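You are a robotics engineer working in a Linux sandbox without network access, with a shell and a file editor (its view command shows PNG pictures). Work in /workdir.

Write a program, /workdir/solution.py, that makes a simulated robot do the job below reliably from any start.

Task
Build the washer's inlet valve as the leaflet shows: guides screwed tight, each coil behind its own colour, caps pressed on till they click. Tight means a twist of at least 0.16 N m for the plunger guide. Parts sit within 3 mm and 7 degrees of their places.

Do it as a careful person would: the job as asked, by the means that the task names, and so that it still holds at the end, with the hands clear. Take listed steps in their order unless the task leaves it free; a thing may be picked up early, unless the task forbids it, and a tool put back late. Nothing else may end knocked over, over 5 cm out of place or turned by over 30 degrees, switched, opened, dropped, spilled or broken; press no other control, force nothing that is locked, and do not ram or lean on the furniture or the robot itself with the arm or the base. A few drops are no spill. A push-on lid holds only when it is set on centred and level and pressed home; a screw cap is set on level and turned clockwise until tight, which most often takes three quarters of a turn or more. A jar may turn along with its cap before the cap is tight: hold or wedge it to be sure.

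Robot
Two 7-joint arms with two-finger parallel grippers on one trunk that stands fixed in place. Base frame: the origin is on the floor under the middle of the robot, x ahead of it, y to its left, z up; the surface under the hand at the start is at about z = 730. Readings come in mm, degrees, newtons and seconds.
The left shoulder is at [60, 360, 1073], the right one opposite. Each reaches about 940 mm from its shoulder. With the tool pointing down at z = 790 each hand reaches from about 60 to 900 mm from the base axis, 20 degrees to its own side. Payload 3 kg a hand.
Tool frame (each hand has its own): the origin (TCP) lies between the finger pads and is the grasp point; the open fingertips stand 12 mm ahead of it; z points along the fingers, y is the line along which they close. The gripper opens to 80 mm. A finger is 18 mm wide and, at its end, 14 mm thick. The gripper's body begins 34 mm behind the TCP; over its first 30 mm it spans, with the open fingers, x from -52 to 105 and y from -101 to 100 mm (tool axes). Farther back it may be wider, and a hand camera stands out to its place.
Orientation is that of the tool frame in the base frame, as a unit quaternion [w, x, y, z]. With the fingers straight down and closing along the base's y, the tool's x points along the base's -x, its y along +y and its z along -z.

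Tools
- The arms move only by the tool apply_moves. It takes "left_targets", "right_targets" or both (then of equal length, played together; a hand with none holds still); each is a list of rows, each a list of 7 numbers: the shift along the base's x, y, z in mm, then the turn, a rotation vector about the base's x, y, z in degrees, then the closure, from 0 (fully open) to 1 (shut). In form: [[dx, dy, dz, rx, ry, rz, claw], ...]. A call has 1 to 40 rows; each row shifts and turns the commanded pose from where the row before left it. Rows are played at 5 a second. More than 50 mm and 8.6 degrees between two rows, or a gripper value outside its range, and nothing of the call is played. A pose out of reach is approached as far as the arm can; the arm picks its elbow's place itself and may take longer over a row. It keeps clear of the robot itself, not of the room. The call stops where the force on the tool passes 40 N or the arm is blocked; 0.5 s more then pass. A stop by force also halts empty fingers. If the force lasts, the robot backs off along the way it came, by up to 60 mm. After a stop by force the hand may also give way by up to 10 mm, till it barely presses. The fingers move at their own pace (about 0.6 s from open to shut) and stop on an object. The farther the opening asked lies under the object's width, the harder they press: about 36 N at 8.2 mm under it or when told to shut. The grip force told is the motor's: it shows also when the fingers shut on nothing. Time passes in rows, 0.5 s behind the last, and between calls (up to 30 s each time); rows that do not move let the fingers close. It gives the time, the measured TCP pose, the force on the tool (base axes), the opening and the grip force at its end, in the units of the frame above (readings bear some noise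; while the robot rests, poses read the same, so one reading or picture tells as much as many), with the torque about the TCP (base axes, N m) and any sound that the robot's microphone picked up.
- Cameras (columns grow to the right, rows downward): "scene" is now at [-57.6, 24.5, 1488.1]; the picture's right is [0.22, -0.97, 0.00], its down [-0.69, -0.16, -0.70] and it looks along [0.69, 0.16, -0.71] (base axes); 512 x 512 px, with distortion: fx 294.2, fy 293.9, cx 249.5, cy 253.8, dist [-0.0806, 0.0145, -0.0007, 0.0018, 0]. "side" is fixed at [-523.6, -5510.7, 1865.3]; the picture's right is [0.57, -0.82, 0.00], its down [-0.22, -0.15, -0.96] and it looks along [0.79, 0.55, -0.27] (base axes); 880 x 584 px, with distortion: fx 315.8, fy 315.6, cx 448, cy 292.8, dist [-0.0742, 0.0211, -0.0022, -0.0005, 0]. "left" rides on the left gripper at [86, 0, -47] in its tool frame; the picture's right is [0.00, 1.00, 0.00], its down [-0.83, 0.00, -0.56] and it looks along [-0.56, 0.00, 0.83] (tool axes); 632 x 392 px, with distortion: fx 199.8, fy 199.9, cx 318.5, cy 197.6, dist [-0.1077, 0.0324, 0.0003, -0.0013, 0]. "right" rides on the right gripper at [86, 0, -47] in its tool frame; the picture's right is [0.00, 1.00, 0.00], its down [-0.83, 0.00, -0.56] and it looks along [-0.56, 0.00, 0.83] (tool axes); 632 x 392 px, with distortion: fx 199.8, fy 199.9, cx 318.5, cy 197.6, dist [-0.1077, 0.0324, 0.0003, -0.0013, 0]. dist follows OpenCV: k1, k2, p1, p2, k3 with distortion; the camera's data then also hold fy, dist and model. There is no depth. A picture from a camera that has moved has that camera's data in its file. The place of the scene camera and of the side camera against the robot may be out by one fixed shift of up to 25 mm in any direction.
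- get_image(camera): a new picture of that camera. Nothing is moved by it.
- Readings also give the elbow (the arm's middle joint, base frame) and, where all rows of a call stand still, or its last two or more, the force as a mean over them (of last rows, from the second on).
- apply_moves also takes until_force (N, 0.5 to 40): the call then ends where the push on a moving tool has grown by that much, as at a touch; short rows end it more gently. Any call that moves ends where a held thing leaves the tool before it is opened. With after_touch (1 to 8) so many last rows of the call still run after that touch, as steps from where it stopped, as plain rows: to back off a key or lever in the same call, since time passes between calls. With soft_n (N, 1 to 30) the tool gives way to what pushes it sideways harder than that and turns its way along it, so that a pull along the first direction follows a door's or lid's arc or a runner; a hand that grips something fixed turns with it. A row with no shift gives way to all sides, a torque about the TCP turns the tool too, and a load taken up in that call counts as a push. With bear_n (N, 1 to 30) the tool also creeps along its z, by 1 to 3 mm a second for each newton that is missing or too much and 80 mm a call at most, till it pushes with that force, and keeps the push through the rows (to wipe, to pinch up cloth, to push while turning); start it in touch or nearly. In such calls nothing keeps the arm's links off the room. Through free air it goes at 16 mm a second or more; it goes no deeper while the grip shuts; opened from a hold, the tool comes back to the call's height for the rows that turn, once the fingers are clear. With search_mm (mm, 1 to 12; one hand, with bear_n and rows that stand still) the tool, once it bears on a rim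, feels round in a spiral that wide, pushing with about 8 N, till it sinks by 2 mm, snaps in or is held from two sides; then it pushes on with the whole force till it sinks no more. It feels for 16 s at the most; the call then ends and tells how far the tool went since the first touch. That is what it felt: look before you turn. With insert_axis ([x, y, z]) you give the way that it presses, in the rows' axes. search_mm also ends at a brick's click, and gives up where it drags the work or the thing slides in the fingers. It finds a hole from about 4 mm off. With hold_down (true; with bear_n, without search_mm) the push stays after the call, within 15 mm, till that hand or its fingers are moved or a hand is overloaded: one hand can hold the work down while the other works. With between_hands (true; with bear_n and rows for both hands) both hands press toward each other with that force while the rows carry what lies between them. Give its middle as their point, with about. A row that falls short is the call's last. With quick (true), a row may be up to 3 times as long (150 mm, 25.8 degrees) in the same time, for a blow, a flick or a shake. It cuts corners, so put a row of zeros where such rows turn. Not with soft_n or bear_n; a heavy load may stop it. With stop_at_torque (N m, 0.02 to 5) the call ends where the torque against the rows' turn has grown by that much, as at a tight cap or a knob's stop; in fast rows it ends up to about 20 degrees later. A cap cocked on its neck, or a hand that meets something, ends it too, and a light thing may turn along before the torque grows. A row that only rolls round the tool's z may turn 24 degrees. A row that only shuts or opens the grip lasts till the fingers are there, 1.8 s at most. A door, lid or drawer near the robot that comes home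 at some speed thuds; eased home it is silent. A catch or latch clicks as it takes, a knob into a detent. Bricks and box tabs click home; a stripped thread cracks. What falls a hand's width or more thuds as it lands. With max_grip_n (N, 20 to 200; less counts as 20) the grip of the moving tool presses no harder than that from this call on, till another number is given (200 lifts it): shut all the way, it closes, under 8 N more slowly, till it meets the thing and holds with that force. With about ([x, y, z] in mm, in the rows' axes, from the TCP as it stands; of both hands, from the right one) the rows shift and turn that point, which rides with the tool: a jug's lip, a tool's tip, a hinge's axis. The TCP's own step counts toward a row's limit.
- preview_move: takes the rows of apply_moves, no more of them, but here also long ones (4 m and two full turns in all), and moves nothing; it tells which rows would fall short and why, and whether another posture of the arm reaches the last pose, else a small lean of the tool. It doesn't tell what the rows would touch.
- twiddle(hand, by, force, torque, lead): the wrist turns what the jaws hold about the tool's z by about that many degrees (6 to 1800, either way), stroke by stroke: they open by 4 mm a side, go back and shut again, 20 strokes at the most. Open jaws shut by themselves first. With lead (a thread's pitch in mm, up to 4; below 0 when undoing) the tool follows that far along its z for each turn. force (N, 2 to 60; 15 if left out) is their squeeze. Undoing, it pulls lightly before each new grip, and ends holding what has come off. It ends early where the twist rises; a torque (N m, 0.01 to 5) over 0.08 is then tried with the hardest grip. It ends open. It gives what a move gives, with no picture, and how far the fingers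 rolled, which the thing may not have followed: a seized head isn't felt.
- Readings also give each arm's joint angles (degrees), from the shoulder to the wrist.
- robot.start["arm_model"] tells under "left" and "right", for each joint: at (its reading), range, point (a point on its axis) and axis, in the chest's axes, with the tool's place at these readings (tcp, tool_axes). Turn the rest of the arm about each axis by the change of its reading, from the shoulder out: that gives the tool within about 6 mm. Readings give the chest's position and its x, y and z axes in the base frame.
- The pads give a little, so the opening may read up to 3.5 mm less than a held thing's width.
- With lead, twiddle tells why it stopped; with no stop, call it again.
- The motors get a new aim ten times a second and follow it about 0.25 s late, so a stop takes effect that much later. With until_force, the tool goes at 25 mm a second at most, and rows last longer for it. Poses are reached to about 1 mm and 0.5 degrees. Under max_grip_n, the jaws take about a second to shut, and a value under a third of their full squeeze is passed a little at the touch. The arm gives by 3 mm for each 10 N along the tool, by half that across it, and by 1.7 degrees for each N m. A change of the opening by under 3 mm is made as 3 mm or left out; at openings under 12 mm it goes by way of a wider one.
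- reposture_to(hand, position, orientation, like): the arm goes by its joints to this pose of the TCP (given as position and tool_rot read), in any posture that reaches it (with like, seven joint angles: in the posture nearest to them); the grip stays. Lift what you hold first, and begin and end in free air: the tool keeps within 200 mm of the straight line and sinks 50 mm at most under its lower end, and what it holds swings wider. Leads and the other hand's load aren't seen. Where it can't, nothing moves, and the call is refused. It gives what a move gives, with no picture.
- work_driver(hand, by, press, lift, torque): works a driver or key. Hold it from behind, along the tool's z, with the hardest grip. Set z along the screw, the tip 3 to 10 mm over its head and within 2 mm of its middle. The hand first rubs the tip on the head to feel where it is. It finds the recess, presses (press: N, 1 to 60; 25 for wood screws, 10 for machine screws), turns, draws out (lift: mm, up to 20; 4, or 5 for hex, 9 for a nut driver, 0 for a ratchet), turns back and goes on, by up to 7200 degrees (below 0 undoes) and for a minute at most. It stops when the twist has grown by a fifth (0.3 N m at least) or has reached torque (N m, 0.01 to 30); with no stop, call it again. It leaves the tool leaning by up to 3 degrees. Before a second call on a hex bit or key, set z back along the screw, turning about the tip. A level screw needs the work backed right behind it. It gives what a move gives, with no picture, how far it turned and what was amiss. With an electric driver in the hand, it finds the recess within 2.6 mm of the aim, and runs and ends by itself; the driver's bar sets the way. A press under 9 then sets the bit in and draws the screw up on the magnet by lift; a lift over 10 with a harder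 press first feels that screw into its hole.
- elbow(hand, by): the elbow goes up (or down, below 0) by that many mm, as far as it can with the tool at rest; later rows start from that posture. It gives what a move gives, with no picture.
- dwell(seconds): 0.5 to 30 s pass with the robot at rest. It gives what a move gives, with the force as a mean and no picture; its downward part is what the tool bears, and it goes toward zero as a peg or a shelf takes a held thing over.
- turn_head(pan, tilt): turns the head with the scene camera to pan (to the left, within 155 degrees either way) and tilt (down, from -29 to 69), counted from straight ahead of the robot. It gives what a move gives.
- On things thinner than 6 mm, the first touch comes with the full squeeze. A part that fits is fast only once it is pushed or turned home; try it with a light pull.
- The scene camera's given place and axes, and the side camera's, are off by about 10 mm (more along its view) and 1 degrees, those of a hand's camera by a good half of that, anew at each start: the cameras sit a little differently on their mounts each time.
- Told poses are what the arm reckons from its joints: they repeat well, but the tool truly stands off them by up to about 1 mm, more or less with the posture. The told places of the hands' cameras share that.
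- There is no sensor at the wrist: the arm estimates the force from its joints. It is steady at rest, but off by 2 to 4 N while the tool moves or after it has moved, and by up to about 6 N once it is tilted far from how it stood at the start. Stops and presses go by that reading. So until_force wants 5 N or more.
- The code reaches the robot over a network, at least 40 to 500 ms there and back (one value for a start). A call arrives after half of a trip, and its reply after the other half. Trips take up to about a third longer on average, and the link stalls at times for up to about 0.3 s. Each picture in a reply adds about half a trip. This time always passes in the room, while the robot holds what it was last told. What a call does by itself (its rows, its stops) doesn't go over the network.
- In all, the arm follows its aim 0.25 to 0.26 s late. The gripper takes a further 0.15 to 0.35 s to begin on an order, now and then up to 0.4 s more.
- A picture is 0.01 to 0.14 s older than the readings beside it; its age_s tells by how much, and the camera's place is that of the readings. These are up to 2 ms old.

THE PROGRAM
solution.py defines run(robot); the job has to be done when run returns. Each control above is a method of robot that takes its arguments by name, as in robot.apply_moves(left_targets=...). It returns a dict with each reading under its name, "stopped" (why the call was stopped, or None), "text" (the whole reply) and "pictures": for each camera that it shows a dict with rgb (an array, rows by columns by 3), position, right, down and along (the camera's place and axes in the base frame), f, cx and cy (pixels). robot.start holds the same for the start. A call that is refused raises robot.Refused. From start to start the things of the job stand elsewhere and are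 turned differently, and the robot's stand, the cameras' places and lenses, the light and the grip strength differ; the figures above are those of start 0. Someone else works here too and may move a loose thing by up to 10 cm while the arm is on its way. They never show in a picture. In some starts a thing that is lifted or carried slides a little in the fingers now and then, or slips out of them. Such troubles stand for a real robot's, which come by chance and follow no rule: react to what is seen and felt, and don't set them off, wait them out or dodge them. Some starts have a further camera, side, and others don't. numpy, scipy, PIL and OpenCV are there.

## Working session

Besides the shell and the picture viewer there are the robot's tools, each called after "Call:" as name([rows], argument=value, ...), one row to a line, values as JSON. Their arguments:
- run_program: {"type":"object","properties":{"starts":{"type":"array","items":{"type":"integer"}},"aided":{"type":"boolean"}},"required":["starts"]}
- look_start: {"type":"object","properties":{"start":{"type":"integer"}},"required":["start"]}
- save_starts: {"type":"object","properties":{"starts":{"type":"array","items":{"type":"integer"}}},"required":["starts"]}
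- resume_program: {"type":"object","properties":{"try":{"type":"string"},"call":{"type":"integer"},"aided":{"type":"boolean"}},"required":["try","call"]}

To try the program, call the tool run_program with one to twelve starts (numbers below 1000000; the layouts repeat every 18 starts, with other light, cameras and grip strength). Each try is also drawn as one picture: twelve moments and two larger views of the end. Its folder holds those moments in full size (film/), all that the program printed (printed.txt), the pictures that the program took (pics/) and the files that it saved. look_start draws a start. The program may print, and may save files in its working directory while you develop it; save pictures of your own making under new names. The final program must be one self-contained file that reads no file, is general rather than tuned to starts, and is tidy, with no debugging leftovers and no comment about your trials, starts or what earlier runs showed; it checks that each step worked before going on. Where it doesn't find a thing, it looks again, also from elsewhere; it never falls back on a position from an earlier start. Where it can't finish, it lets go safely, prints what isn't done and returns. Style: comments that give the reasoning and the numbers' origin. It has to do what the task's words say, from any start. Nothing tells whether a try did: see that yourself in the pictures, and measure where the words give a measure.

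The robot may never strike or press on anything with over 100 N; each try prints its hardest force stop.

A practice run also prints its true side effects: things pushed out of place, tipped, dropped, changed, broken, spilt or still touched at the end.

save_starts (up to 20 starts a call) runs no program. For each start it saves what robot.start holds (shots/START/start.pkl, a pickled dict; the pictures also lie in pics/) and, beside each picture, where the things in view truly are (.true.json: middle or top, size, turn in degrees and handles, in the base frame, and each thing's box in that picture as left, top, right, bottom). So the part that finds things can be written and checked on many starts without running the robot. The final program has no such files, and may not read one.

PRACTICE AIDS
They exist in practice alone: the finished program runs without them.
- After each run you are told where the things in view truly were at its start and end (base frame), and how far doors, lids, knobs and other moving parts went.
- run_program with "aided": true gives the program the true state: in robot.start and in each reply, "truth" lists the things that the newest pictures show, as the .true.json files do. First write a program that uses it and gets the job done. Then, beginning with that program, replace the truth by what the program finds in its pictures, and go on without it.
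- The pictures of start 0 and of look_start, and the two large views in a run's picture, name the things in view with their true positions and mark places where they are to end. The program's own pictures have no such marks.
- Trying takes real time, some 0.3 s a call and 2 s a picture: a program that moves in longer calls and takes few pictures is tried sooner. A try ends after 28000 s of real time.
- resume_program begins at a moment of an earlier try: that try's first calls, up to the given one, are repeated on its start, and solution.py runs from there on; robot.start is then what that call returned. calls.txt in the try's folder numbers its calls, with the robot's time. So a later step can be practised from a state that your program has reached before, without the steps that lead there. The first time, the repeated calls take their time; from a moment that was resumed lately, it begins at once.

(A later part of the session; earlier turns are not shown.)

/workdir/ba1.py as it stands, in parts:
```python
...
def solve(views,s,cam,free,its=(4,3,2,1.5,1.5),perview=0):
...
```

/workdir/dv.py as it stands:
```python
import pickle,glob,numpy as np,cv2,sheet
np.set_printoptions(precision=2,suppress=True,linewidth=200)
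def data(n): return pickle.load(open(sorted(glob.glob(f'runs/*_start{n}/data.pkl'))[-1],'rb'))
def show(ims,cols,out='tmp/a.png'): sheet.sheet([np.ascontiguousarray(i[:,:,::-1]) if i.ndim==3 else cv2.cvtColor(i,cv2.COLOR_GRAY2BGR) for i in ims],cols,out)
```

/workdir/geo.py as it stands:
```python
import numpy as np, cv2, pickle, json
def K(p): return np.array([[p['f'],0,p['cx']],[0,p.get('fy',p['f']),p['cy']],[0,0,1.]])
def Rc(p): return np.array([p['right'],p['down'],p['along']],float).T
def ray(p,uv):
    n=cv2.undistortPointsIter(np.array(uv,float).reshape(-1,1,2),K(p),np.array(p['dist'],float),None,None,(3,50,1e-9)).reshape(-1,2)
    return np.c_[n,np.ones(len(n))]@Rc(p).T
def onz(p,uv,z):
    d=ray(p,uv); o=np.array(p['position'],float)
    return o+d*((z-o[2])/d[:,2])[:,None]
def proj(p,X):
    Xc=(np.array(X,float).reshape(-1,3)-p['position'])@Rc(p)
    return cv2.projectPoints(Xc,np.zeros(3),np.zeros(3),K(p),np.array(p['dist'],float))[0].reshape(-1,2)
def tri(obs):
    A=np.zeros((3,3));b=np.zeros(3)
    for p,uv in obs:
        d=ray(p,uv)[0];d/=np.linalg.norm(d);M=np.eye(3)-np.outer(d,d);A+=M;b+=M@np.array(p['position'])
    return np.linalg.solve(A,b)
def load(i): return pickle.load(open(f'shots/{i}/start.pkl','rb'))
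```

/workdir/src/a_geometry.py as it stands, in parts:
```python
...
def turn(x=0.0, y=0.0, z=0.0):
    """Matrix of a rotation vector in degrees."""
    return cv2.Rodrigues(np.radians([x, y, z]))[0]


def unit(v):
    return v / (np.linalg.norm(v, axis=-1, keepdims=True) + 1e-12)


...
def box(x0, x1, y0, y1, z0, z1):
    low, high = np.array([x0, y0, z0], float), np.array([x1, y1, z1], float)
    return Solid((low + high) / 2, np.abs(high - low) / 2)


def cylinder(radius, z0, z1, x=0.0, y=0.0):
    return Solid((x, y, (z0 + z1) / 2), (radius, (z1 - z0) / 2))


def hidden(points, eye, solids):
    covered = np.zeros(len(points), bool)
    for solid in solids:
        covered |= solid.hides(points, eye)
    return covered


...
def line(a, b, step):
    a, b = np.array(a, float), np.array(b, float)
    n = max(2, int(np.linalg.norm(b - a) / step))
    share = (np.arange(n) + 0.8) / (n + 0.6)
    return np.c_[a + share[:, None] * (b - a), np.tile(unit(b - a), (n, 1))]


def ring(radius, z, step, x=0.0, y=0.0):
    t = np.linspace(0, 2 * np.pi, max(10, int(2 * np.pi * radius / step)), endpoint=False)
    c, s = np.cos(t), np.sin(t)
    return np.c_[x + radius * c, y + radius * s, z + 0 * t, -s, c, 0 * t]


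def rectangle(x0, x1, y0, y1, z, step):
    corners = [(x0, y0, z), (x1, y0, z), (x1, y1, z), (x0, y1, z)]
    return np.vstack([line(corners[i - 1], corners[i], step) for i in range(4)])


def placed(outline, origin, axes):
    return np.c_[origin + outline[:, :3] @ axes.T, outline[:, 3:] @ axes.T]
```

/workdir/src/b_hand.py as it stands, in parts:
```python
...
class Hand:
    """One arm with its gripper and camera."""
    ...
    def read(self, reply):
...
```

Call:
run_program(starts=[29,30,31,32,33,34,35], aided=true)

```text
start 29: the program ran to its end; ended at 56 s after 47 calls; force stops 0; side effects: none; picture: runs/015_start29/film.png
truly, at the start (base frame, mm): diaphragm middle [622.0, 205.0, 751.0], turned 14.0 degrees; plunger middle [480.0, -29.0, 758.0], turned 93.0 degrees; red coil middle [683.0, -235.0, 753.0], turned -90.0 degrees; diaphragm middle [560.0, 23.0, 751.0], turned -90.0 degrees; plunger middle [476.0, -76.0, 758.0], turned -153.0 degrees; blue coil middle [513.0, -140.0, 753.0], turned -90.0 degrees; diaphragm middle [454.0, 88.0, 751.0], turned 122.0 degrees; plunger middle [503.0, 140.0, 758.0], turned -170.0 degrees; yellow coil middle [688.0, -150.0, 753.0], turned -90.0 degrees; inlet filter middle [530.0, -213.0, 762.0], turned 158.0 degrees; plunger guide middle [679.0, 183.0, 760.0], turned -84.0 degrees; coil cap middle [595.0, -130.0, 746.0], turned -90.0 degrees; plunger guide middle [705.0, 280.0, 771.0], turned -90.0 degrees; coil cap middle [595.0, -192.0, 746.0], turned -90.0 degrees; plunger guide middle [590.0, 315.0, 771.0], turned -90.0 degrees; coil cap middle [595.0, -254.0, 746.0], turned -90.0 degrees
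truly, at the end (base frame, mm): diaphragm middle [622.0, 205.0, 751.0], turned 14.0 degrees; plunger middle [480.0, -29.0, 758.0], turned 93.0 degrees; red coil middle [683.0, -235.0, 753.0], turned -90.0 degrees; diaphragm middle [560.0, 23.0, 751.0], turned -90.0 degrees; plunger middle [476.0, -76.0, 758.0], turned -153.0 degrees; blue coil middle [513.0, -140.0, 753.0], turned -90.0 degrees; diaphragm middle [454.0, 88.0, 751.0], turned 122.0 degrees; plunger middle [503.0, 140.0, 758.0], turned -170.0 degrees; yellow coil middle [688.0, -150.0, 753.0], turned -90.0 degrees; inlet filter middle [530.0, -213.0, 762.0], turned 158.0 degrees; plunger guide middle [679.0, 183.0, 760.0], turned -84.0 degrees; coil cap middle [595.0, -130.0, 746.0], turned -90.0 degrees; plunger guide middle [705.0, 280.0, 771.0], turned -90.0 degrees; coil cap middle [595.0, -192.0, 746.0], turned -90.0 degrees; plunger guide middle [590.0, 315.0, 771.0], turned -90.0 degrees; coil cap middle [595.0, -254.0, 746.0], turned -90.0 degrees
valve [690.  30. 770.]
[-0.27 -0.03  0.22  0.01 -0.03] [0.34 0.49 0.45 0.13 0.16]

start 30: the program ran to its end; ended at 61 s after 47 calls; force stops 0; side effects: none; picture: runs/015_start30/film.png
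truly, at the start (base frame, mm): diaphragm middle [559.0, 20.0, 751.0], turned -49.0 degrees; plunger middle [769.0, 296.0, 758.0], turned 49.0 degrees; red coil middle [732.0, -285.0, 753.0], turned -90.0 degrees; diaphragm middle [542.0, -68.0, 751.0], turned -136.0 degrees; plunger middle [593.0, -77.0, 758.0], turned 4.0 degrees; blue coil middle [562.0, -190.0, 753.0], turned -90.0 degrees; diaphragm middle [577.0, 277.0, 751.0], turned 79.0 degrees; plunger middle [793.0, 137.0, 758.0], turned 36.0 degrees; yellow coil middle [724.0, -213.0, 753.0], turned -128.0 degrees; inlet filter middle [784.0, -237.0, 762.0], turned -86.0 degrees; plunger guide middle [740.0, 150.0, 771.0], turned -90.0 degrees; coil cap middle [645.0, -180.0, 746.0], turned -90.0 degrees; plunger guide middle [755.0, 230.0, 771.0], turned -90.0 degrees; coil cap middle [645.0, -242.0, 746.0], turned -90.0 degrees; plunger guide middle [640.0, 265.0, 771.0], turned -90.0 degrees; coil cap middle [639.0, -284.0, 746.0], turned -176.0 degrees
truly, at the end (base frame, mm): diaphragm middle [559.0, 20.0, 751.0], turned -49.0 degrees; plunger middle [769.0, 296.0, 758.0], turned 49.0 degrees; red coil middle [732.0, -285.0, 753.0], turned -90.0 degrees; diaphragm middle [542.0, -68.0, 751.0], turned -136.0 degrees; plunger middle [593.0, -77.0, 758.0], turned 4.0 degrees; blue coil middle [562.0, -190.0, 753.0], turned -90.0 degrees; diaphragm middle [577.0, 277.0, 751.0], turned 79.0 degrees; plunger middle [793.0, 137.0, 758.0], turned 36.0 degrees; yellow coil middle [724.0, -213.0, 753.0], turned -128.0 degrees; inlet filter middle [784.0, -237.0, 762.0], turned -86.0 degrees; plunger guide middle [740.0, 150.0, 771.0], turned -90.0 degrees; coil cap middle [645.0, -180.0, 746.0], turned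 -90.0 degrees; plunger guide middle [755.0, 230.0, 771.0], turned -90.0 degrees; coil cap middle [645.0, -242.0, 746.0], turned -90.0 degrees; plunger guide middle [640.0, 265.0, 771.0], turned -90.0 degrees; coil cap middle [639.0, -284.0, 746.0], turned -176.0 degrees
valve [740. -20. 770.]
[-0.1  -0.11 -0.06  0.02 -0.01] [0.39 0.33 0.57 0.14 0.14]

start 31: the program ran to its end; ended at 54 s after 47 calls; force stops 0; side effects: none; picture: runs/015_start31/film.png
truly, at the start (base frame, mm): diaphragm middle [627.0, 142.0, 751.0], turned 124.0 degrees; plunger middle [456.0, 179.0, 758.0], turned -46.0 degrees; red coil middle [687.0, -263.0, 753.0], turned 0.0 degrees; diaphragm middle [484.0, -5.0, 751.0], turned 35.0 degrees; plunger middle [683.0, 188.0, 758.0], turned -100.0 degrees; blue coil middle [512.0, -190.0, 753.0], turned -90.0 degrees; diaphragm middle [490.0, 295.0, 751.0], turned -20.0 degrees; plunger middle [629.0, -173.0, 758.0], turned -137.0 degrees; yellow coil middle [687.0, -200.0, 753.0], turned -90.0 degrees; inlet filter middle [509.0, -320.0, 762.0], turned 0.0 degrees; plunger guide middle [683.0, 136.0, 760.0], turned -172.0 degrees; coil cap middle [595.0, -180.0, 746.0], turned -90.0 degrees; plunger guide middle [705.0, 230.0, 771.0], turned -90.0 degrees; coil cap middle [595.0, -242.0, 746.0], turned -90.0 degrees; plunger guide middle [590.0, 265.0, 771.0], turned -90.0 degrees; coil cap middle [595.0, -304.0, 746.0], turned -90.0 degrees
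truly, at the end (base frame, mm): diaphragm middle [627.0, 142.0, 751.0], turned 124.0 degrees; plunger middle [456.0, 179.0, 758.0], turned -46.0 degrees; red coil middle [687.0, -263.0, 753.0], turned 0.0 degrees; diaphragm middle [484.0, -5.0, 751.0], turned 35.0 degrees; plunger middle [683.0, 188.0, 758.0], turned -100.0 degrees; blue coil middle [512.0, -190.0, 753.0], turned -90.0 degrees; diaphragm middle [490.0, 295.0, 751.0], turned -20.0 degrees; plunger middle [629.0, -173.0, 758.0], turned -137.0 degrees; yellow coil middle [687.0, -200.0, 753.0], turned -90.0 degrees; inlet filter middle [509.0, -320.0, 762.0], turned 0.0 degrees; plunger guide middle [683.0, 136.0, 760.0], turned -172.0 degrees; coil cap middle [595.0, -180.0, 746.0], turned -90.0 degrees; plunger guide middle [705.0, 230.0, 771.0], turned -90.0 degrees; coil cap middle [595.0, -242.0, 746.0], turned -90.0 degrees; plunger guide middle [590.0, 265.0, 771.0], turned -90.0 degrees; coil cap middle [595.0, -304.0, 746.0], turned -90.0 degrees
valve [690. -20. 770.]
[-0.28 -0.05  0.2   0.04 -0.06] [0.39 0.53 0.38 0.13 0.16]

start 32: the program ran to its end; ended at 66 s after 47 calls; force stops 0; side effects: none; picture: runs/015_start32/film.png
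truly, at the start (base frame, mm): diaphragm middle [527.0, 45.0, 751.0], turned -47.0 degrees; plunger middle [521.0, -149.0, 758.0], turned 1.0 degrees; red coil middle [732.0, -285.0, 753.0], turned -90.0 degrees; diaphragm middle [625.0, 322.0, 745.0], turned -27.0 degrees; plunger middle [564.0, 36.0, 758.0], turned 3.0 degrees; blue coil middle [562.0, -190.0, 753.0], turned -90.0 degrees; diaphragm middle [540.0, -41.0, 751.0], turned 42.0 degrees; plunger middle [495.0, 248.0, 748.0], turned -142.0 degrees; yellow coil middle [737.0, -200.0, 753.0], turned -90.0 degrees; inlet filter middle [616.0, -105.0, 762.0], turned -120.0 degrees; plunger guide middle [740.0, 150.0, 771.0], turned -90.0 degrees; coil cap middle [631.0, -201.0, 746.0], turned 103.0 degrees; plunger guide middle [734.0, 226.0, 760.0], turned 138.0 degrees; coil cap middle [645.0, -242.0, 746.0], turned -90.0 degrees; plunger guide middle [640.0, 265.0, 771.0], turned -90.0 degrees; coil cap middle [645.0, -304.0, 746.0], turned -90.0 degrees
truly, at the end (base frame, mm): diaphragm middle [527.0, 45.0, 751.0], turned -47.0 degrees; plunger middle [521.0, -149.0, 758.0], turned 1.0 degrees; red coil middle [732.0, -285.0, 753.0], turned -90.0 degrees; diaphragm middle [625.0, 322.0, 745.0], turned -27.0 degrees; plunger middle [564.0, 36.0, 758.0], turned 3.0 degrees; blue coil middle [562.0, -190.0, 753.0], turned -90.0 degrees; diaphragm middle [540.0, -41.0, 751.0], turned 42.0 degrees; plunger middle [495.0, 248.0, 748.0], turned -142.0 degrees; yellow coil middle [737.0, -200.0, 753.0], turned -90.0 degrees; inlet filter middle [616.0, -105.0, 762.0], turned -120.0 degrees; plunger guide middle [740.0, 150.0, 771.0], turned -90.0 degrees; coil cap middle [631.0, -201.0, 746.0], turned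 103.0 degrees; plunger guide middle [734.0, 226.0, 760.0], turned 138.0 degrees; coil cap middle [645.0, -242.0, 746.0], turned -90.0 degrees; plunger guide middle [640.0, 265.0, 771.0], turned -90.0 degrees; coil cap middle [645.0, -304.0, 746.0], turned -90.0 degrees
valve [740. -20. 770.]
[-0.31  0.3  -0.12  0.05 -0.03] [0.32 0.33 0.59 0.14 0.16]

start 33: the program ran to its end; ended at 57 s after 47 calls; force stops 0; side effects: none; picture: runs/015_start33/film.png
truly, at the start (base frame, mm): diaphragm middle [472.0, 42.0, 751.0], turned -79.0 degrees; plunger middle [682.0, 284.0, 758.0], turned 108.0 degrees; red coil middle [683.0, -285.0, 753.0], turned -90.0 degrees; diaphragm middle [528.0, -51.0, 751.0], turned -90.0 degrees; plunger middle [505.0, 10.0, 758.0], turned 104.0 degrees; blue coil middle [513.0, -190.0, 753.0], turned -90.0 degrees; diaphragm middle [475.0, 339.0, 741.0], turned 165.0 degrees; plunger middle [560.0, -94.0, 758.0], turned 16.0 degrees; yellow coil middle [688.0, -200.0, 753.0], turned -90.0 degrees; inlet filter middle [765.0, -159.0, 762.0], turned -88.0 degrees; plunger guide middle [690.0, 150.0, 771.0], turned -90.0 degrees; coil cap middle [595.0, -180.0, 746.0], turned -90.0 degrees; plunger guide middle [705.0, 230.0, 771.0], turned -90.0 degrees; coil cap middle [595.0, -242.0, 746.0], turned -90.0 degrees; plunger guide middle [571.0, 250.0, 760.0], turned -179.0 degrees; coil cap middle [595.0, -323.0, 746.0], turned -118.0 degrees
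truly, at the end (base frame, mm): diaphragm middle [472.0, 42.0, 751.0], turned -79.0 degrees; plunger middle [682.0, 284.0, 758.0], turned 108.0 degrees; red coil middle [683.0, -285.0, 753.0], turned -90.0 degrees; diaphragm middle [528.0, -51.0, 751.0], turned -90.0 degrees; plunger middle [505.0, 10.0, 758.0], turned 104.0 degrees; blue coil middle [513.0, -190.0, 753.0], turned -90.0 degrees; diaphragm middle [475.0, 339.0, 741.0], turned 165.0 degrees; plunger middle [560.0, -94.0, 758.0], turned 16.0 degrees; yellow coil middle [688.0, -200.0, 753.0], turned -90.0 degrees; inlet filter middle [765.0, -159.0, 762.0], turned -88.0 degrees; plunger guide middle [690.0, 150.0, 771.0], turned -90.0 degrees; coil cap middle [595.0, -180.0, 746.0], turned -90.0 degrees; plunger guide middle [705.0, 230.0, 771.0], turned -90.0 degrees; coil cap middle [595.0, -242.0, 746.0], turned -90.0 degrees; plunger guide middle [571.0, 250.0, 760.0], turned -179.0 degrees; coil cap middle [595.0, -323.0, 746.0], turned -118.0 degrees
valve [690. -20. 770.]
[-0.06  0.15 -0.02  0.02 -0.02] [0.38 0.37 0.38 0.13 0.15]

start 34: the program ran to its end; ended at 57 s after 47 calls; force stops 0; side effects: none; picture: runs/015_start34/film.png
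truly, at the start (base frame, mm): diaphragm middle [370.0, 306.0, 751.0], turned 86.0 degrees; plunger middle [498.0, 359.0, 758.0], turned 75.0 degrees; red coil middle [600.0, -251.0, 753.0], turned -83.0 degrees; diaphragm middle [442.0, 8.0, 751.0], turned 169.0 degrees; plunger middle [339.0, -106.0, 748.0], turned 131.0 degrees; blue coil middle [413.0, -140.0, 753.0], turned -90.0 degrees; diaphragm middle [427.0, 348.0, 751.0], turned 53.0 degrees; plunger middle [667.0, -55.0, 758.0], turned 27.0 degrees; yellow coil middle [588.0, -150.0, 753.0], turned -90.0 degrees; inlet filter middle [371.0, 66.0, 762.0], turned -167.0 degrees; plunger guide middle [590.0, 200.0, 771.0], turned -90.0 degrees; coil cap middle [495.0, -130.0, 746.0], turned -90.0 degrees; plunger guide middle [605.0, 280.0, 771.0], turned -90.0 degrees; coil cap middle [490.0, -207.0, 746.0], turned -10.0 degrees; plunger guide middle [500.0, 268.0, 760.0], turned -143.0 degrees; coil cap middle [495.0, -254.0, 746.0], turned -90.0 degrees
truly, at the end (base frame, mm): diaphragm middle [370.0, 306.0, 751.0], turned 86.0 degrees; plunger middle [498.0, 359.0, 758.0], turned 75.0 degrees; red coil middle [600.0, -251.0, 753.0], turned -83.0 degrees; diaphragm middle [442.0, 8.0, 751.0], turned 169.0 degrees; plunger middle [339.0, -106.0, 748.0], turned 131.0 degrees; blue coil middle [413.0, -140.0, 753.0], turned -90.0 degrees; diaphragm middle [427.0, 348.0, 751.0], turned 53.0 degrees; plunger middle [667.0, -55.0, 758.0], turned 27.0 degrees; yellow coil middle [588.0, -150.0, 753.0], turned -90.0 degrees; inlet filter middle [371.0, 66.0, 762.0], turned -167.0 degrees; plunger guide middle [590.0, 200.0, 771.0], turned -90.0 degrees; coil cap middle [495.0, -130.0, 746.0], turned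 -90.0 degrees; plunger guide middle [605.0, 280.0, 771.0], turned -90.0 degrees; coil cap middle [490.0, -207.0, 746.0], turned -10.0 degrees; plunger guide middle [500.0, 268.0, 760.0], turned -143.0 degrees; coil cap middle [495.0, -254.0, 746.0], turned -90.0 degrees
valve [590.  30. 770.]
[ 0.09  0.24  0.08 -0.01  0.01] [0.44 0.42 0.47 0.11 0.15]

start 35: the program ran to its end; ended at 74 s after 47 calls; force stops 0; side effects: none; picture: runs/015_start35/film.png
truly, at the start (base frame, mm): diaphragm middle [690.0, 194.0, 751.0], turned 7.0 degrees; plunger middle [780.0, 270.0, 758.0], turned -141.0 degrees; red coil middle [732.0, -285.0, 753.0], turned -90.0 degrees; diaphragm middle [808.0, 171.0, 751.0], turned 98.0 degrees; plunger middle [487.0, 224.0, 748.0], turned 106.0 degrees; blue coil middle [593.0, -185.0, 753.0], turned -42.0 degrees; diaphragm middle [593.0, 29.0, 751.0], turned 4.0 degrees; plunger middle [833.0, -40.0, 758.0], turned -55.0 degrees; yellow coil middle [737.0, -200.0, 753.0], turned -90.0 degrees; inlet filter middle [794.0, -273.0, 762.0], turned 118.0 degrees; plunger guide middle [740.0, 150.0, 771.0], turned -90.0 degrees; coil cap middle [661.0, -170.0, 746.0], turned -47.0 degrees; plunger guide middle [755.0, 230.0, 771.0], turned -90.0 degrees; coil cap middle [645.0, -242.0, 746.0], turned -90.0 degrees; plunger guide middle [640.0, 265.0, 771.0], turned -90.0 degrees; coil cap middle [645.0, -304.0, 746.0], turned -90.0 degrees
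truly, at the end (base frame, mm): diaphragm middle [690.0, 194.0, 751.0], turned 7.0 degrees; plunger middle [780.0, 270.0, 758.0], turned -141.0 degrees; red coil middle [732.0, -285.0, 753.0], turned -90.0 degrees; diaphragm middle [808.0, 171.0, 751.0], turned 98.0 degrees; plunger middle [487.0, 224.0, 748.0], turned 106.0 degrees; blue coil middle [593.0, -185.0, 753.0], turned -42.0 degrees; diaphragm middle [593.0, 29.0, 751.0], turned 4.0 degrees; plunger middle [833.0, -40.0, 758.0], turned -55.0 degrees; yellow coil middle [737.0, -200.0, 753.0], turned -90.0 degrees; inlet filter middle [794.0, -273.0, 762.0], turned 118.0 degrees; plunger guide middle [740.0, 150.0, 771.0], turned -90.0 degrees; coil cap middle [661.0, -170.0, 746.0], turned -47.0 degrees; plunger guide middle [755.0, 230.0, 771.0], turned -90.0 degrees; coil cap middle [645.0, -242.0, 746.0], turned -90.0 degrees; plunger guide middle [640.0, 265.0, 771.0], turned -90.0 degrees; coil cap middle [645.0, -304.0, 746.0], turned -90.0 degrees
valve [740. -20. 770.]
[ 0.19  0.13  0.27  0.   -0.  ] [0.34 0.38 0.48 0.09 0.15]
```

```bash
cd /workdir && cat > src/c_view.py <<'E'


def sample(image, pixels):
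    """The image between its pixels, at an array of (column, row) of any shape."""
    flat = pixels.reshape(-1, 2).astype(np.float32)
    grid = np.pad(flat, ((0, -len(flat) % 512 or 512), (0, 0))).reshape(-1, 512, 2)
    values = cv2.remap(image, grid, None, cv2.INTER_LINEAR)
    return values.reshape(-1, *image.shape[2:])[:len(flat)].reshape(
        pixels.shape[:-1] + image.shape[2:])


class View:
    """A hand camera's picture. Its place follows from the tool's, through the calibrated mount."""

    def __init__(self, hand, picture):
        self.hand, self.position, self.axes, self.gap = hand, hand.position, hand.axes, hand.gap
        self.focus = np.array([picture["f"], picture["fy"]])
        self.middle = np.array([picture["cx"], picture["cy"]])
        self.dist = picture["dist"]
        self.rgb = cv2.GaussianBlur(picture["rgb"].astype(np.float32), (0, 0), 0.6)
        self.size = np.array(self.rgb.shape[1::-1])
        # In logarithms, shadows and colour casts only add a constant.
        self.tone = np.log(self.rgb + 12)
        # Edge direction as a doubled angle, since steel may be darker or brighter than its
        # ground; the length levels off at 1 above 4 % contrast a pixel, clear of wood grain.
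        soft = cv2.GaussianBlur(self.tone, (0, 0), 0.6)
        gx, gy = (cv2.Sobel(soft, -1, *order, scale=1 / 8) for order in ((1, 0), (0, 1)))
        power = (gx * gx + gy * gy).mean(2) + 0.04 ** 2
        self.edges = np.dstack([(gx * gx - gy * gy).mean(2), 2 * (gx * gy).mean(2)])
        self.edges /= power[..., None]

    @property
    def eye(self):
        return self.position + self.axes @ self.hand.eye

    def local(self, origin, axes):
        """A frame, told in the camera's axes."""
        camera = self.axes @ self.hand.eye_axes
        return camera.T @ (origin - self.eye), camera.T @ axes

    def lens(self, points):
        """Pixels of points in the camera's axes, by OpenCV's model; far outside if unseen."""
        k1, k2, p1, p2, _ = self.dist
        depth = np.maximum(points[..., 2], 1e-3)
        x, y = np.clip(points[..., 0] / depth, -3, 3), np.clip(points[..., 1] / depth, -3, 3)
        r = x * x + y * y
        bend = 1 + r * (k1 + k2 * r) + 2 * (p1 * y + p2 * x)
        return np.stack([x * bend + p2 * r, y * bend + p1 * r], -1) * self.focus + self.middle

    def pixels(self, points):
        return self.lens((points - self.eye) @ (self.axes @ self.hand.eye_axes))

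    def inside(self, pixels):
        return ((pixels > 4) & (pixels < self.size - 5)).all(-1)

    def shows(self, points, solids=()):
        """Whether points lie in the picture, and neither behind the hand nor behind solids."""
        own = hidden((points - self.position) @ self.axes, self.hand.eye, gripper(self.gap))
        return self.inside(self.pixels(points)) & ~own & ~hidden(points, self.eye, solids)

    def trace(self, outline, origin, axes):
        """Pixels of an outline whose frame is given in the camera's axes, and its normals."""
        seen = placed(outline, origin, axes)
        pixels = self.lens(seen[:, :3])
        along = unit(self.lens(seen[:, :3] + 0.1 * seen[:, 3:]) - pixels)
        return pixels, along[:, ::-1] * [-1, 1]

    def agreement(self, pixels, normals):
        """1 where the picture has an edge along the outline, -1 across it, 0 where it is plain."""
        nx, ny = normals[..., 0], normals[..., 1]
        edges = sample(self.edges, pixels)
        return edges[..., 0] * (nx * nx - ny * ny) + edges[..., 1] * 2 * nx * ny

    def nearest_edges(self, pixels, normals, reach):
        """Shift along each normal to the strongest edge near by, and a weight for it."""
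        shifts = np.arange(-reach - 0.75, reach + 0.76, 0.25)
        across = pixels[:, None] + shifts[:, None] * normals[:, None]
        along = normals[:, None, ::-1] * [-1, 1]
        colour = sum(sample(self.rgb, across + k * along) for k in (-1, 0, 1)) / 3
        slope = np.linalg.norm(colour[:, 4:] - colour[:, :-4], axis=2)
        before, here, after = slope[:, :-2], slope[:, 1:-1], slope[:, 2:]
        shifts = shifts[3:-3]
        peaks = here * (here >= before) * (here > after)
        best = np.arange(len(peaks)), np.argmax(peaks * np.exp(-(shifts / reach) ** 2), 1)
        bow = np.minimum(before[best] - 2 * here[best] + after[best], -1e-6)
        shift = shifts[best[1]] + 0.125 * np.clip((before[best] - after[best]) / bow, -1, 1)
        contrast = peaks[best] / (colour.mean((1, 2)) + 30)
        return shift, contrast ** 2 / (contrast ** 2 + 0.08 ** 2)


def fit_edges(sights, spreads, reaches):
    """Small corrections that lay outlines on the pictures' edges, by robust Gauss-Newton steps.

    A sight is (view, outline, frame); frame(corrections) is the outline's frame in the camera's
    axes. spreads are the corrections' expected sizes, reaches the search widths in pixels.
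    """
    x = np.zeros(len(spreads))
    stiffness = np.diag(1 / np.square(spreads))
    for reach in reaches:
        slopes, shifts, weights = [np.zeros((0, len(x)))], [[]], [[]]
        for view, outline, frame in sights:
            if len(outline):
                pixels, normals = view.trace(outline, *frame(x))
                shift, weight = view.nearest_edges(pixels, normals, reach)
                moved = [view.lens(placed(outline, *frame(x + 0.01 * e))[:, :3]) - pixels
                         for e in np.eye(len(x))]
                slopes.append((np.array(moved) * normals).sum(2).T / 0.01)
                shifts.append(shift)
                weights.append(weight)
        slopes, shifts, weights = map(np.concatenate, (slopes, shifts, weights))
        step = np.zeros(len(x))
        for width in (0.6 * reach, 0.4 * reach, 0.3 * reach, 0.3 * reach):
            trusted = slopes.T * weights / (1 + ((shifts - slopes @ step) / width) ** 2)
            step = np.linalg.solve(trusted @ slopes + stiffness, trusted @ shifts - stiffness @ x)
        x += step
    return x


def grid(*ranges):
    """All points of a grid; each range is (first, last, step)."""
    lines = [np.arange(first, last + step / 2, step) for first, last, step in ranges]
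    return np.stack(np.meshgrid(*lines, indexing="ij"), -1).reshape(-1, len(ranges))
E
python3 -c "
import pickle
s,cam,_=pickle.load(open('tmp/ba1.pkl','rb'));print({k:round(float(v),2) for k,v in s.items()},cam)
from dv import *
import geo
d=data(26);V=d['views']
show([cv2.resize(V[i]['pic']['rgb'][:380,80:560],None,fx=1.3,fy=1.3,interpolation=cv2.INTER_CUBIC) for i in (0,1,2,3,4,11)],3)
"
```

```text
{'x': 640.74, 'y': -19.44, 'z': 784.5, 'yaw': -0.29, 'pitch': 63.88, 'dotr': 3.84, 'dotz': 23.49, 'bx': 21.68, 'by': 87.39, 'bz': 22.22, 'p0': -96.06, 'p1': 40.23, 'py': 100.22, 'l0': -91.97, 'l1': -77.88, 'lw': 21.08, 'lz': 1.31, 'ix': -57.88, 'iz': 34.11, 'iri': 10.44, 'iro': 14.0, 'sz': 29.75, 'sri': 13.85, 'sro': 16.0, 'rx0': -205.0, 'rx1': -100.0, 'ry0': 140.0, 'ry1': 163.0, 'rz': 5.26, 'hx': -110.94, 'hp': 44.86, 'hy': 149.67, 'hr': 5.39, 'far': 98.03, 'bdz': -6.66} [  1.25848078  21.84398025 -15.51127311  -0.07338947  -0.81915081
   0.96828873]
```

View /workdir/tmp/a.png

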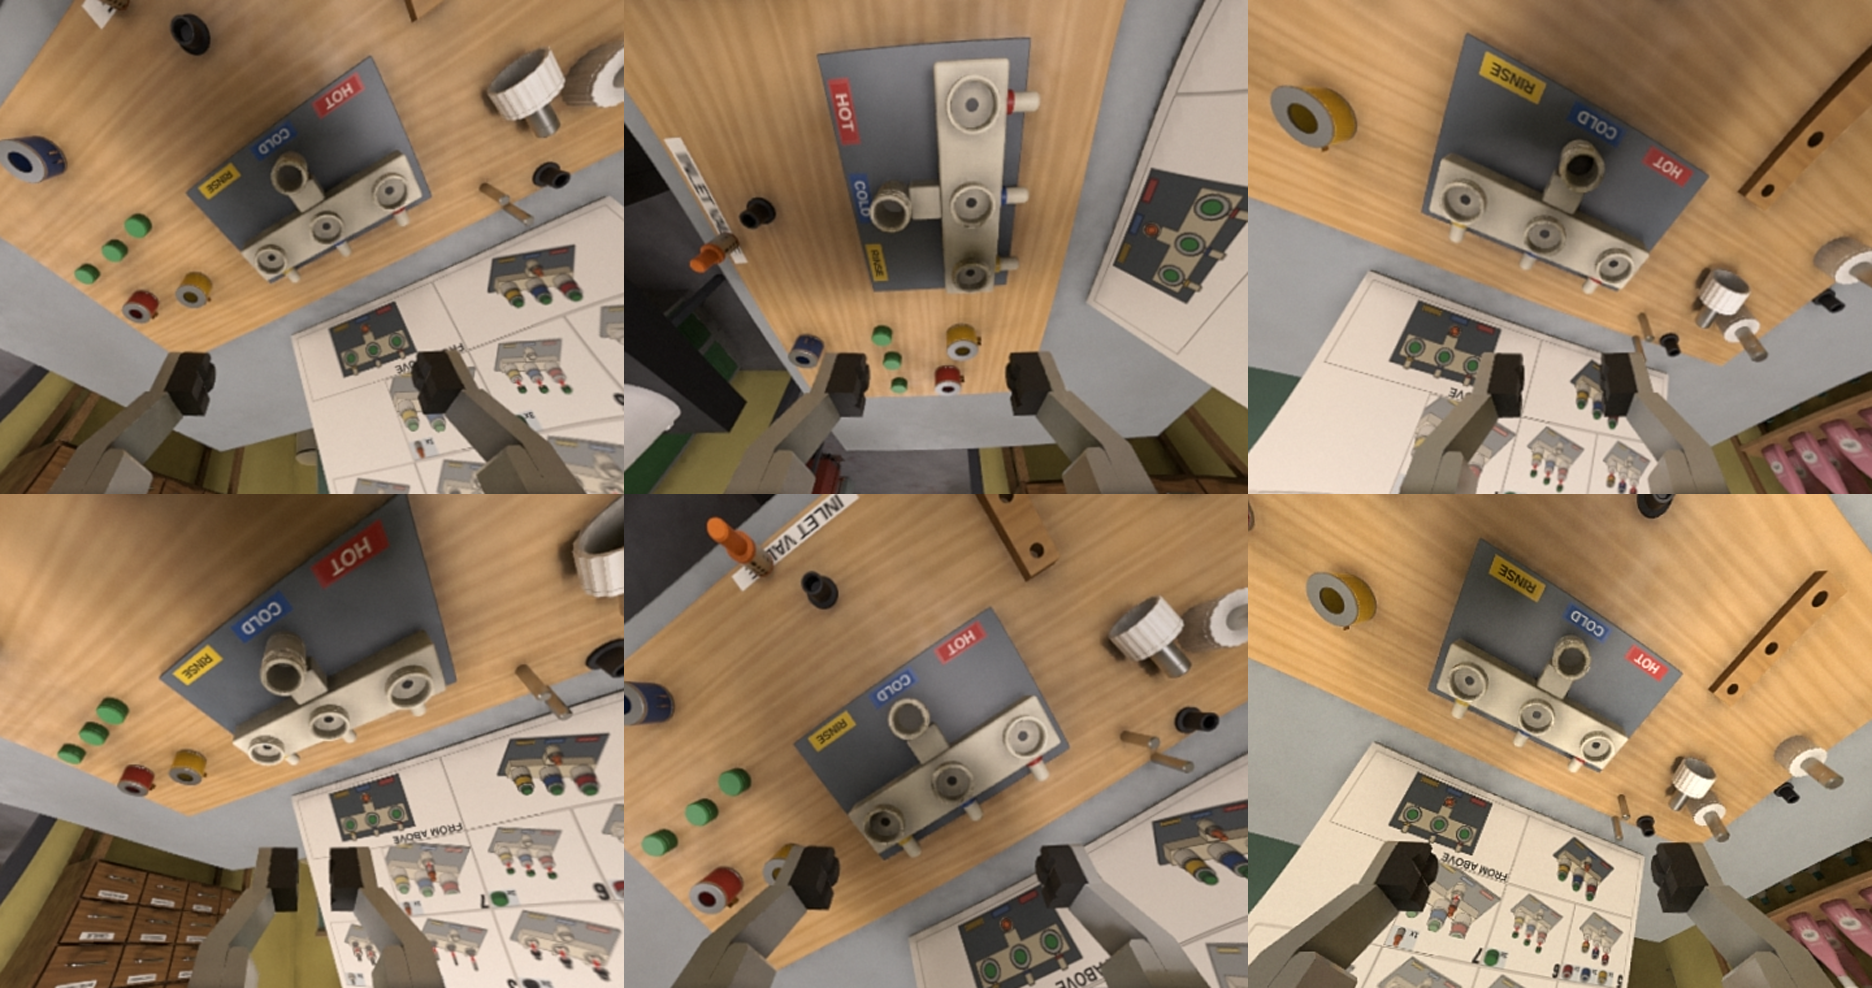

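```bash
cd /workdir && cat > src/d_bench.py <<'E'


# The hand in the tool frame. The task gives the fingers' size and the body's span; the rest is
# measured in the hand camera's own pictures.
TIP = 12.4


def gripper(gap):
    solids = [box(-32, 32, -101, 101, -100, -34)]
    for s in (-1, 1):
        solids += [box(-9.5, 9.5, s * gap / 2, s * (gap / 2 + 14), -5, TIP + 0.5),
                   box(-10, 10, s * (gap / 2 + 6), s * (gap / 2 + 24), -20, -5),
                   box(-11, 11, s * (gap / 2 + 6), s * (gap / 2 + 30), -34, -20)]
    return solids


PAD = dict(x=9.0, tip=12.4, back=-3.0, t=9.0)


def pad_outline(gap):
    """The black pads' edges on the camera's side: tip, back, and the seam to the grey finger."""
    edges = []
    x, tip, back, t = PAD.values()
    for s in (-1, 1):
        inner, outer = s * (gap / 2 + 2), s * (gap / 2 + t)
        edges += [line((x, inner, tip), (x, outer, tip), 1),
                  line((x, outer, tip), (x, outer, back), 1.2),
                  line((x, inner, back), (x, outer, back), 1)]
    return np.vstack(edges)


# The bench, measured in pictures. Its frame lies on the board under the middle seat, with x from
# the inlet toward the seats.
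SEATS = {"red": 64.0, "blue": 0.0, "yellow": -64.0}
INLET = -58.0
TABLE, PLATE, BLOCK = -10.0, 8.0, 30.0
VALVE = ([box(-96, 40, -100, 100, 0, PLATE), box(-22, 22, -88, 88, 0, BLOCK),
          box(-46, 0, -13, 13, 0, BLOCK - 2), cylinder(15, 0, 42, INLET)]
         + [cylinder(16, 0, 38, 0, y) for y in SEATS.values()]
         + [box(0, 48, y - 7, y + 7, 0, 26) for y in SEATS.values()])
BOARD = box(-240, 100, -330, 330, TABLE, 0)
RACK = box(-215, -95, 138, 162, 0, 12)
VALVE_OUTLINE = np.vstack(
    [rectangle(-96, 40, -100, 100, PLATE, 5), rectangle(-21.7, 21.7, -87.5, 87.5, BLOCK, 4),
     ring(10.5, 42, 3, INLET)]
    + [ring(13.8, 38, 4, 0, y) for y in SEATS.values()]
    + [rectangle(-92, -78, y - 21, y + 21, PLATE + 1, 4) for y in SEATS.values()])
E
cat > lib.py <<'E'
import glob,pickle,types,time,sys
exec(''.join(open(f).read() for f in sorted(glob.glob('/workdir/src/*.py'))))
from dv import data,show
STARTS=[0,1,2]+list(range(21,36))
class FakeRobot:
    def __init__(s,start): s.start=start
def mkview(hand,v):
    hand.position,hand.axes,hand.gap=v['position'],v['axes'],v['gap'];w=View(hand,v['pic']);w.raw=v['pic']['rgb'];w.tag=v.get('tag');w.truth=v.get('truth');return w
def load(n,cal=None):
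    d=data(n);H={s:Hand(FakeRobot(d['start']),s) for s in('left','right')}
    S=[]
    for s,h in H.items(): w=View(h,d['start']['pictures'][s]);w.raw=d['start']['pictures'][s]['rgb'];S.append(w)
    V=[mkview(H[v['side']],v) for v in d['views']]
    if cal:
        for s,h in H.items(): h.eye,h.eye_axes=cal[n][s][:2]
    return d,H,S,V
def draw(view,pix,crop=None,k=2.,cols=None):
    x0,y0,x1,y1=crop or (0,0,*view.size)
    x0,y0,x1,y1=map(int,(x0,y0,x1,y1))
    im=cv2.warpAffine(view.raw,np.float32([[k,0,(.5-x0)*k-.5],[0,k,(.5-y0)*k-.5]]),(int((x1-x0)*k),int((y1-y0)*k)),flags=cv2.INTER_CUBIC)
    for i,u in enumerate(pix): cv2.circle(im,tuple(np.round(((u-[x0,y0]+.5)*k-.5)*16).astype(int)),8,(0,255,0) if cols is None else cols[i],-1,shift=4)
    return im
E
cat > tmp/cal0.py <<'E'
import sys;sys.path.insert(0,'.')
from lib import *
cal={}
for n in STARTS:
    d,H,S,V=load(n);O=np.r_[d['valve'][:2],740.];cal[n]={}
    for s,h in H.items():
        W=[v for v in V if v.hand is h and v.tag=='cal'];e0=h.eye.copy();A0=h.eye_axes.copy()
        out=[VALVE_OUTLINE[v.shows(VALVE_OUTLINE[:,:3]+O,VALVE)] for v in W]
        G=grid((-10,10,1.5),(-10,10,1.5),(-24,24,3));sc=0
        for v,o in zip(W,out):
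            o=o[::4];t,R=v.local(O,np.eye(3));_,nn=v.trace(o,t,R)
            sc=sc+v.agreement(v.lens((t+o[:,:3]@R.T)[None]-G[:,None]),nn).mean(1)
        h.eye=e0+A0@G[sc.argmax()]
        for reaches in((5,4,3),(2,1.5,1.5)):
            def fr(v):
                t0,R0=v.local(O,np.eye(3))
                def f(x):
                    C=turn(*x[3:6]).T;return C@(t0+R0@[x[6],x[7],0]-x[:3]),C@R0@turn(z=x[8])
                return f
            out=[VALVE_OUTLINE[v.shows(VALVE_OUTLINE[:,:3]+O,VALVE)] for v in W]
            x=fit_edges([(v,o,fr(v)) for v,o in zip(W,out)],[10,10,10,2,2,2,3,3,1],reaches)
            if reaches[0]==5: h.eye=h.eye+h.eye_axes@x[:3];h.eye_axes=h.eye_axes@turn(*x[3:6])
        res=np.concatenate([v.nearest_edges(*v.trace(o,*fr(v)(x)),1.5)[0] for v,o in zip(W,out)])
        h.eye=h.eye+h.eye_axes@x[:3];h.eye_axes=h.eye_axes@turn(*x[3:6])
        cal[n][s]=(h.eye,h.eye_axes,O+[x[6],x[7],0],x[8])
        print(n,s,A0.T@(h.eye-e0),Rotation.from_matrix(A0.T@h.eye_axes).as_rotvec(degrees=True),x[6:],np.median(abs(res)).round(2),(sc.max()/5).round(2))
pickle.dump(cal,open('tmp/cal0.pkl','wb'))
E
time python3 tmp/cal0.py
```

```text
0 left [ 3.82  2.31 -6.39] [ 0.05 -0.4   0.04] [ 0.89  0.04 -0.11] 0.26 0.71
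0 right [  0.56  -3.33 -13.41] [-0.09 -0.32  0.1 ] [0.66 0.56 0.24] 0.29 0.71
1 left [ 2.84  2.06 -9.93] [-0.22  0.48 -0.11] [ 1.24 -0.22  0.09] 0.27 0.72
1 right [3.4  0.11 2.99] [-0.12 -0.71 -0.14] [1.2  0.33 0.1 ] 0.36 0.7
2 left [-6.84 -9.63 -5.34] [-0.24  0.91 -0.11] [ 0.59 -0.25  0.31] 0.28 0.67
2 right [  1.67   2.3  -12.87] [-0.11 -0.3  -0.51] [ 0.86 -0.1   0.08] 0.26 0.76
21 left [ -0.32  -0.85 -13.05] [-0.31  0.72 -0.4 ] [ 0.26 -0.7   0.33] 0.28 0.7
21 right [ -3.74   6.46 -14.76] [0.12 0.02 0.17] [ 1.2  -0.24 -0.01] 0.25 0.74
22 left [7.76 7.17 2.14] [-0.9   0.7  -0.37] [ 0.79 -1.48 -0.19] 0.34 0.62
22 right [-0.96  3.62  9.33] [-0.05  0.02 -0.26] [ 0.87  0.29 -0.07] 0.25 0.76
23 left [-4.55 -2.17 -3.17] [ 0.08 -0.15  0.35] [1.69 0.04 0.05] 0.24 0.71
23 right [ 7.86  0.77 -0.44] [0.55 0.75 0.31] [ 0.39  0.33 -0.03] 0.27 0.65
24 left [-0.69  4.5  -1.68] [-0.05  0.02  0.57] [ 1.06 -0.01  0.04] 0.25 0.69
24 right [0.39 2.05 3.39] [ 0.52 -0.38  0.12] [ 1.71 -0.84  0.14] 0.36 0.7
25 left [ -3.85   0.06 -11.04] [-0.14  0.03  0.11] [ 0.71 -0.02  0.05] 0.23 0.76
25 right [-0.6  -4.45 13.39] [ 0.02  0.55 -0.34] [0.94 0.06 0.33] 0.27 0.71
26 left [-2.22 -2.6  -3.91] [-0.2   0.44 -0.1 ] [ 0.83 -0.16  0.42] 0.24 0.74
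26 right [4.82 1.63 4.97] [-0.13  0.09  0.  ] [ 1.29 -0.1   0.04] 0.26 0.73
27 left [1.1  1.03 3.83] [-0.39  0.67 -0.85] [0.83 0.42 0.42] 0.26 0.71
27 right [-4.02  3.85 -1.56] [-0.23 -0.43  0.32] [ 1.19  1.23 -0.02] 0.23 0.72
28 left [-1.05 -0.12  5.8 ] [ 0.04  0.38 -0.66] [ 0.71 -0.88  0.07] 0.26 0.7
28 right [ 4.13  3.22 -1.11] [ 0.44 -0.24  0.08] [ 1.27 -0.05 -0.12] 0.3 0.68
29 left [-1.59  3.23 -2.53] [-0.37  0.09 -0.2 ] [ 1.3   0.09 -0.01] 0.24 0.72
29 right [ 2.83  3.33 -4.96] [0.06 0.08 0.14] [ 0.95 -0.02  0.1 ] 0.26 0.74
30 left [-1.7  -3.33 -6.35] [-1.03  0.57  0.06] [ 1.11 -0.08  0.2 ] 0.35 0.66
30 right [1.84 0.75 7.78] [0.37 0.12 0.57] [ 1.07 -0.14 -0.15] 0.25 0.72
31 left [-0.75  3.23 -4.08] [ 1.03  0.37 -0.22] [ 1.05 -1.64 -0.24] 0.23 0.66
31 right [-0.64  0.    9.04] [-0.93  0.17  0.54] [0.24 0.92 0.1 ] 0.24 0.72
32 left [-1.29 -0.1  -3.92] [-0.23 -0.25 -0.37] [ 1.48  0.4  -0.06] 0.31 0.69
32 right [-6.44  1.49 -0.85] [-0.99  0.7  -0.78] [ 0.44 -0.34  0.01] 0.39 0.67
33 left [ 5.96  6.51 -2.54] [-0.14 -0.49 -0.02] [ 1.3  -0.22  0.32] 0.25 0.72
33 right [-7.07  0.05 -6.83] [-0.75  0.71 -0.6 ] [ 0.94 -0.15  0.31] 0.29 0.71
34 left [ 0.67 -2.26 16.08] [-0.44 -0.74 -0.43] [1.2  0.32 0.29] 0.25 0.73
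34 right [-0.05 -6.8  -1.49] [-0.06  0.25 -0.27] [0.71 0.05 0.19] 0.25 0.75
35 left [ 2.46 -4.56 -4.26] [-0.25  0.62  0.19] [ 0.84 -0.01  0.18] 0.29 0.71
35 right [ 4.26  4.88 -0.4 ] [ 0.14 -0.28 -0.36] [ 1.06 -0.16 -0.01] 0.27 0.72
real	0m16.174s
user	0m14.121s
sys	0m0.782s
```

```bash
cd /workdir && cat > tmp/geo1.py <<'E'
import sys;sys.path.insert(0,'.')
from lib import *
cal=pickle.load(open('tmp/cal0.pkl','rb'))
W=[]
for n in STARTS[::2]:
    d,H,S,V=load(n,cal)
    for v in V:
        _,_,O,yaw=cal[n][v.hand.side];A=turn(z=yaw);v.O,v.A=O,A
        o=VALVE_OUTLINE[v.shows(placed(VALVE_OUTLINE,O,A)[:,:3],VALVE)]
        if len(o)>150:
            t0,R0=v.local(O,A);f=lambda x:(t0+x[:3],R0)
            x=fit_edges([(v,o,f)],[1,1,1],(2.5,1.5));v.O=O+v.axes@v.hand.eye_axes@x
        W.append(v)
def piece(name,o,dirs,reaches=(2.5,1.5,1.5),rc=None,ring_=None,solids=VALVE,views=None):
    ss=[]
    for v in views or W:
        ok=v.shows(placed(o,v.O,v.A)[:,:3]+unit(v.eye-placed(o,v.O,v.A)[:,:3])*2,solids)&(np.linalg.norm(placed(o,v.O,v.A)[:,:3]-v.eye,axis=1)<300)
        t0,R0=v.local(v.O,v.A)
        if ring_ is None: f=lambda x,t0=t0,R0=R0:(t0+R0@(x@np.array(dirs,float)),R0)
        else:
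            c=o[:,:3].mean(0)
            def f(x,t0=t0,R0=R0,c=c):
                Sx=np.diag([1+x[3]/ring_]*2+[1]);return t0+R0@(x[:3]+c-Sx@c),R0@Sx
        ss.append((v,o[ok],f))
    x=fit_edges(ss,[3]*(4 if ring_ else len(dirs)),reaches)
    r=[v.nearest_edges(*v.trace(oo,*f(x)),1.5) for v,oo,f in ss if len(oo)];res=np.concatenate([a for a,b in r]);w=np.concatenate([b for a,b in r])
    print(f'{name:10}',o[:,:3].mean(0)+(x[:3] if ring_ else x@np.array(dirs,float)),'r %.2f'%(ring_+x[3]) if ring_ else '','mad %.2f w %.2f n %d'%(np.median(abs(res)),w.mean(),len(w)))
X,Y,Z=np.eye(3)
def rect(name,x0,x1,y0,y1,z,st=6,**k):
    for x in(x0,x1): piece(name+' x',line((x,y0,z),(x,y1,z),st),[X,Z],**k)
    for y in(y0,y1): piece(name+' y',line((x0,y,z),(x1,y,z),st),[Y,Z],**k)
if __name__=='__main__':
  rect('plate',-96,40,-100,100,8);rect('block',-21.7,21.7,-87.5,87.5,30)
  for y in(-64,0,64):
    rect('label',-92,-78,y-21,y+21,9);piece('seat',ring(13.8,38,4,0,y),None,ring_=13.8);piece('dot',ring(3.85,31.3,2,0,y),None,ring_=3.85)
  piece('inlet',ring(10.5,42,3,-58),None,ring_=10.5)
  rect('board',-240,100,-330,330,0,20,reaches=(4,2.5,1.5));rect('rack',-215,-95,138,162,12,reaches=(4,2.5,1.5))
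  for x in(-110,-155,-200): piece('hole',ring(5.4,12,2,x,150),None,ring_=5.4)
E
time python3 tmp/geo1.py
python3 - <<'E'
from lib import *
cal=pickle.load(open('tmp/cal0.pkl','rb'));ims=[]
for n in(0,2,25,34):
    d,H,S,V=load(n,cal)
    for v in (V[1],V[2],V[13],V[14]):
        p=v.pixels(pad_outline(v.gap)[:,:3]@v.axes.T+v.position);c=p[len(p)//2:].mean(0)
        ims.append(draw(v,p,(c[0]-35,c[1]-35,c[0]+55,c[1]+50),4.5))
show(ims[::2],4)
E
```

```text
plate x    [-95.95   0.     9.07]  mad 0.36 w 0.85 n 4332
plate x    [40.19  0.    7.75]  mad 0.25 w 0.68 n 3182
plate y    [-28.   -99.98   7.94]  mad 0.18 w 0.81 n 2363
plate y    [-28.   100.04   8.17]  mad 0.17 w 0.77 n 2294
block x    [-21.62   0.    29.87]  mad 0.19 w 0.96 n 3572
block x    [21.51  0.   30.06]  mad 0.16 w 0.92 n 3314
block y    [  0.   -87.64  29.91]  mad 0.17 w 0.89 n 840
block y    [ 0.   87.46 29.98]  mad 0.18 w 0.91 n 785
label x    [-92.05 -64.     8.85]  mad 0.16 w 0.93 n 928
label x    [-77.76 -64.     9.27]  mad 0.15 w 0.94 n 915
label y    [-85.   -85.03   9.42]  mad 0.13 w 0.94 n 252
label y    [-85.   -42.81   9.24]  mad 0.12 w 0.94 n 266
seat       [ -0.29 -63.89  37.7 ] r 14.31 mad 0.43 w 0.91 n 2522
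dot        [ -0.02 -63.97  31.04] r 3.56 mad 0.17 w 0.97 n 1416
label x    [-91.88   0.     8.63]  mad 0.30 w 0.56 n 942
label x    [-77.85   0.     8.86]  mad 0.30 w 0.60 n 903
label y    [-85.   -20.97   9.23]  mad 0.15 w 0.59 n 266
label y    [-85.    21.     9.09]  mad 0.16 w 0.56 n 260
seat       [-0.5  -0.09 37.85] r 14.37 mad 0.41 w 0.89 n 2628
dot        [ 0.04 -0.02 30.87] r 3.57 mad 0.15 w 0.97 n 1500
label x    [-91.94  64.     8.73]  mad 0.20 w 0.79 n 923
label x    [-77.86  64.     8.79]  mad 0.20 w 0.79 n 890
label y    [-85.    42.91   9.18]  mad 0.12 w 0.80 n 267
label y    [-85.    84.9    9.38]  mad 0.14 w 0.80 n 246
seat       [-0.16 63.88 37.53] r 14.21 mad 0.44 w 0.91 n 2455
dot        [-0.03 63.98 31.  ] r 3.58 mad 0.17 w 0.97 n 1364
inlet      [-57.88  -0.16  42.47] r 10.74 mad 0.29 w 0.97 n 2877
board x    [-240.45   -0.     -0.98]  mad 0.34 w 0.80 n 772
board x    [98.17 -0.    0.86]  mad 0.17 w 0.64 n 676
board y    [ -70.   -330.07   -0.95]  mad 0.30 w 0.79 n 278
board y    [-70.   329.57  -0.75]  mad 0.30 w 0.70 n 276
rack x     [-214.82  150.     12.61]  mad 0.47 w 0.52 n 161
rack x     [-97.64 150.    12.84]  mad 0.34 w 0.52 n 379
rack y     [-155.    136.44   12.54]  mad 0.20 w 0.79 n 1465
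rack y     [-155.    163.84   12.5 ]  mad 0.32 w 0.48 n 1260
hole       [-110.99  150.01   12.67] r 5.32 mad 0.27 w 0.97 n 1433
hole       [-156.12  150.06   12.7 ] r 5.30 mad 0.33 w 0.95 n 1069
hole       [-201.05  150.12   12.42] r 5.38 mad 0.48 w 0.89 n 851
real	0m17.079s
user	0m14.641s
sys	0m2.262s
```

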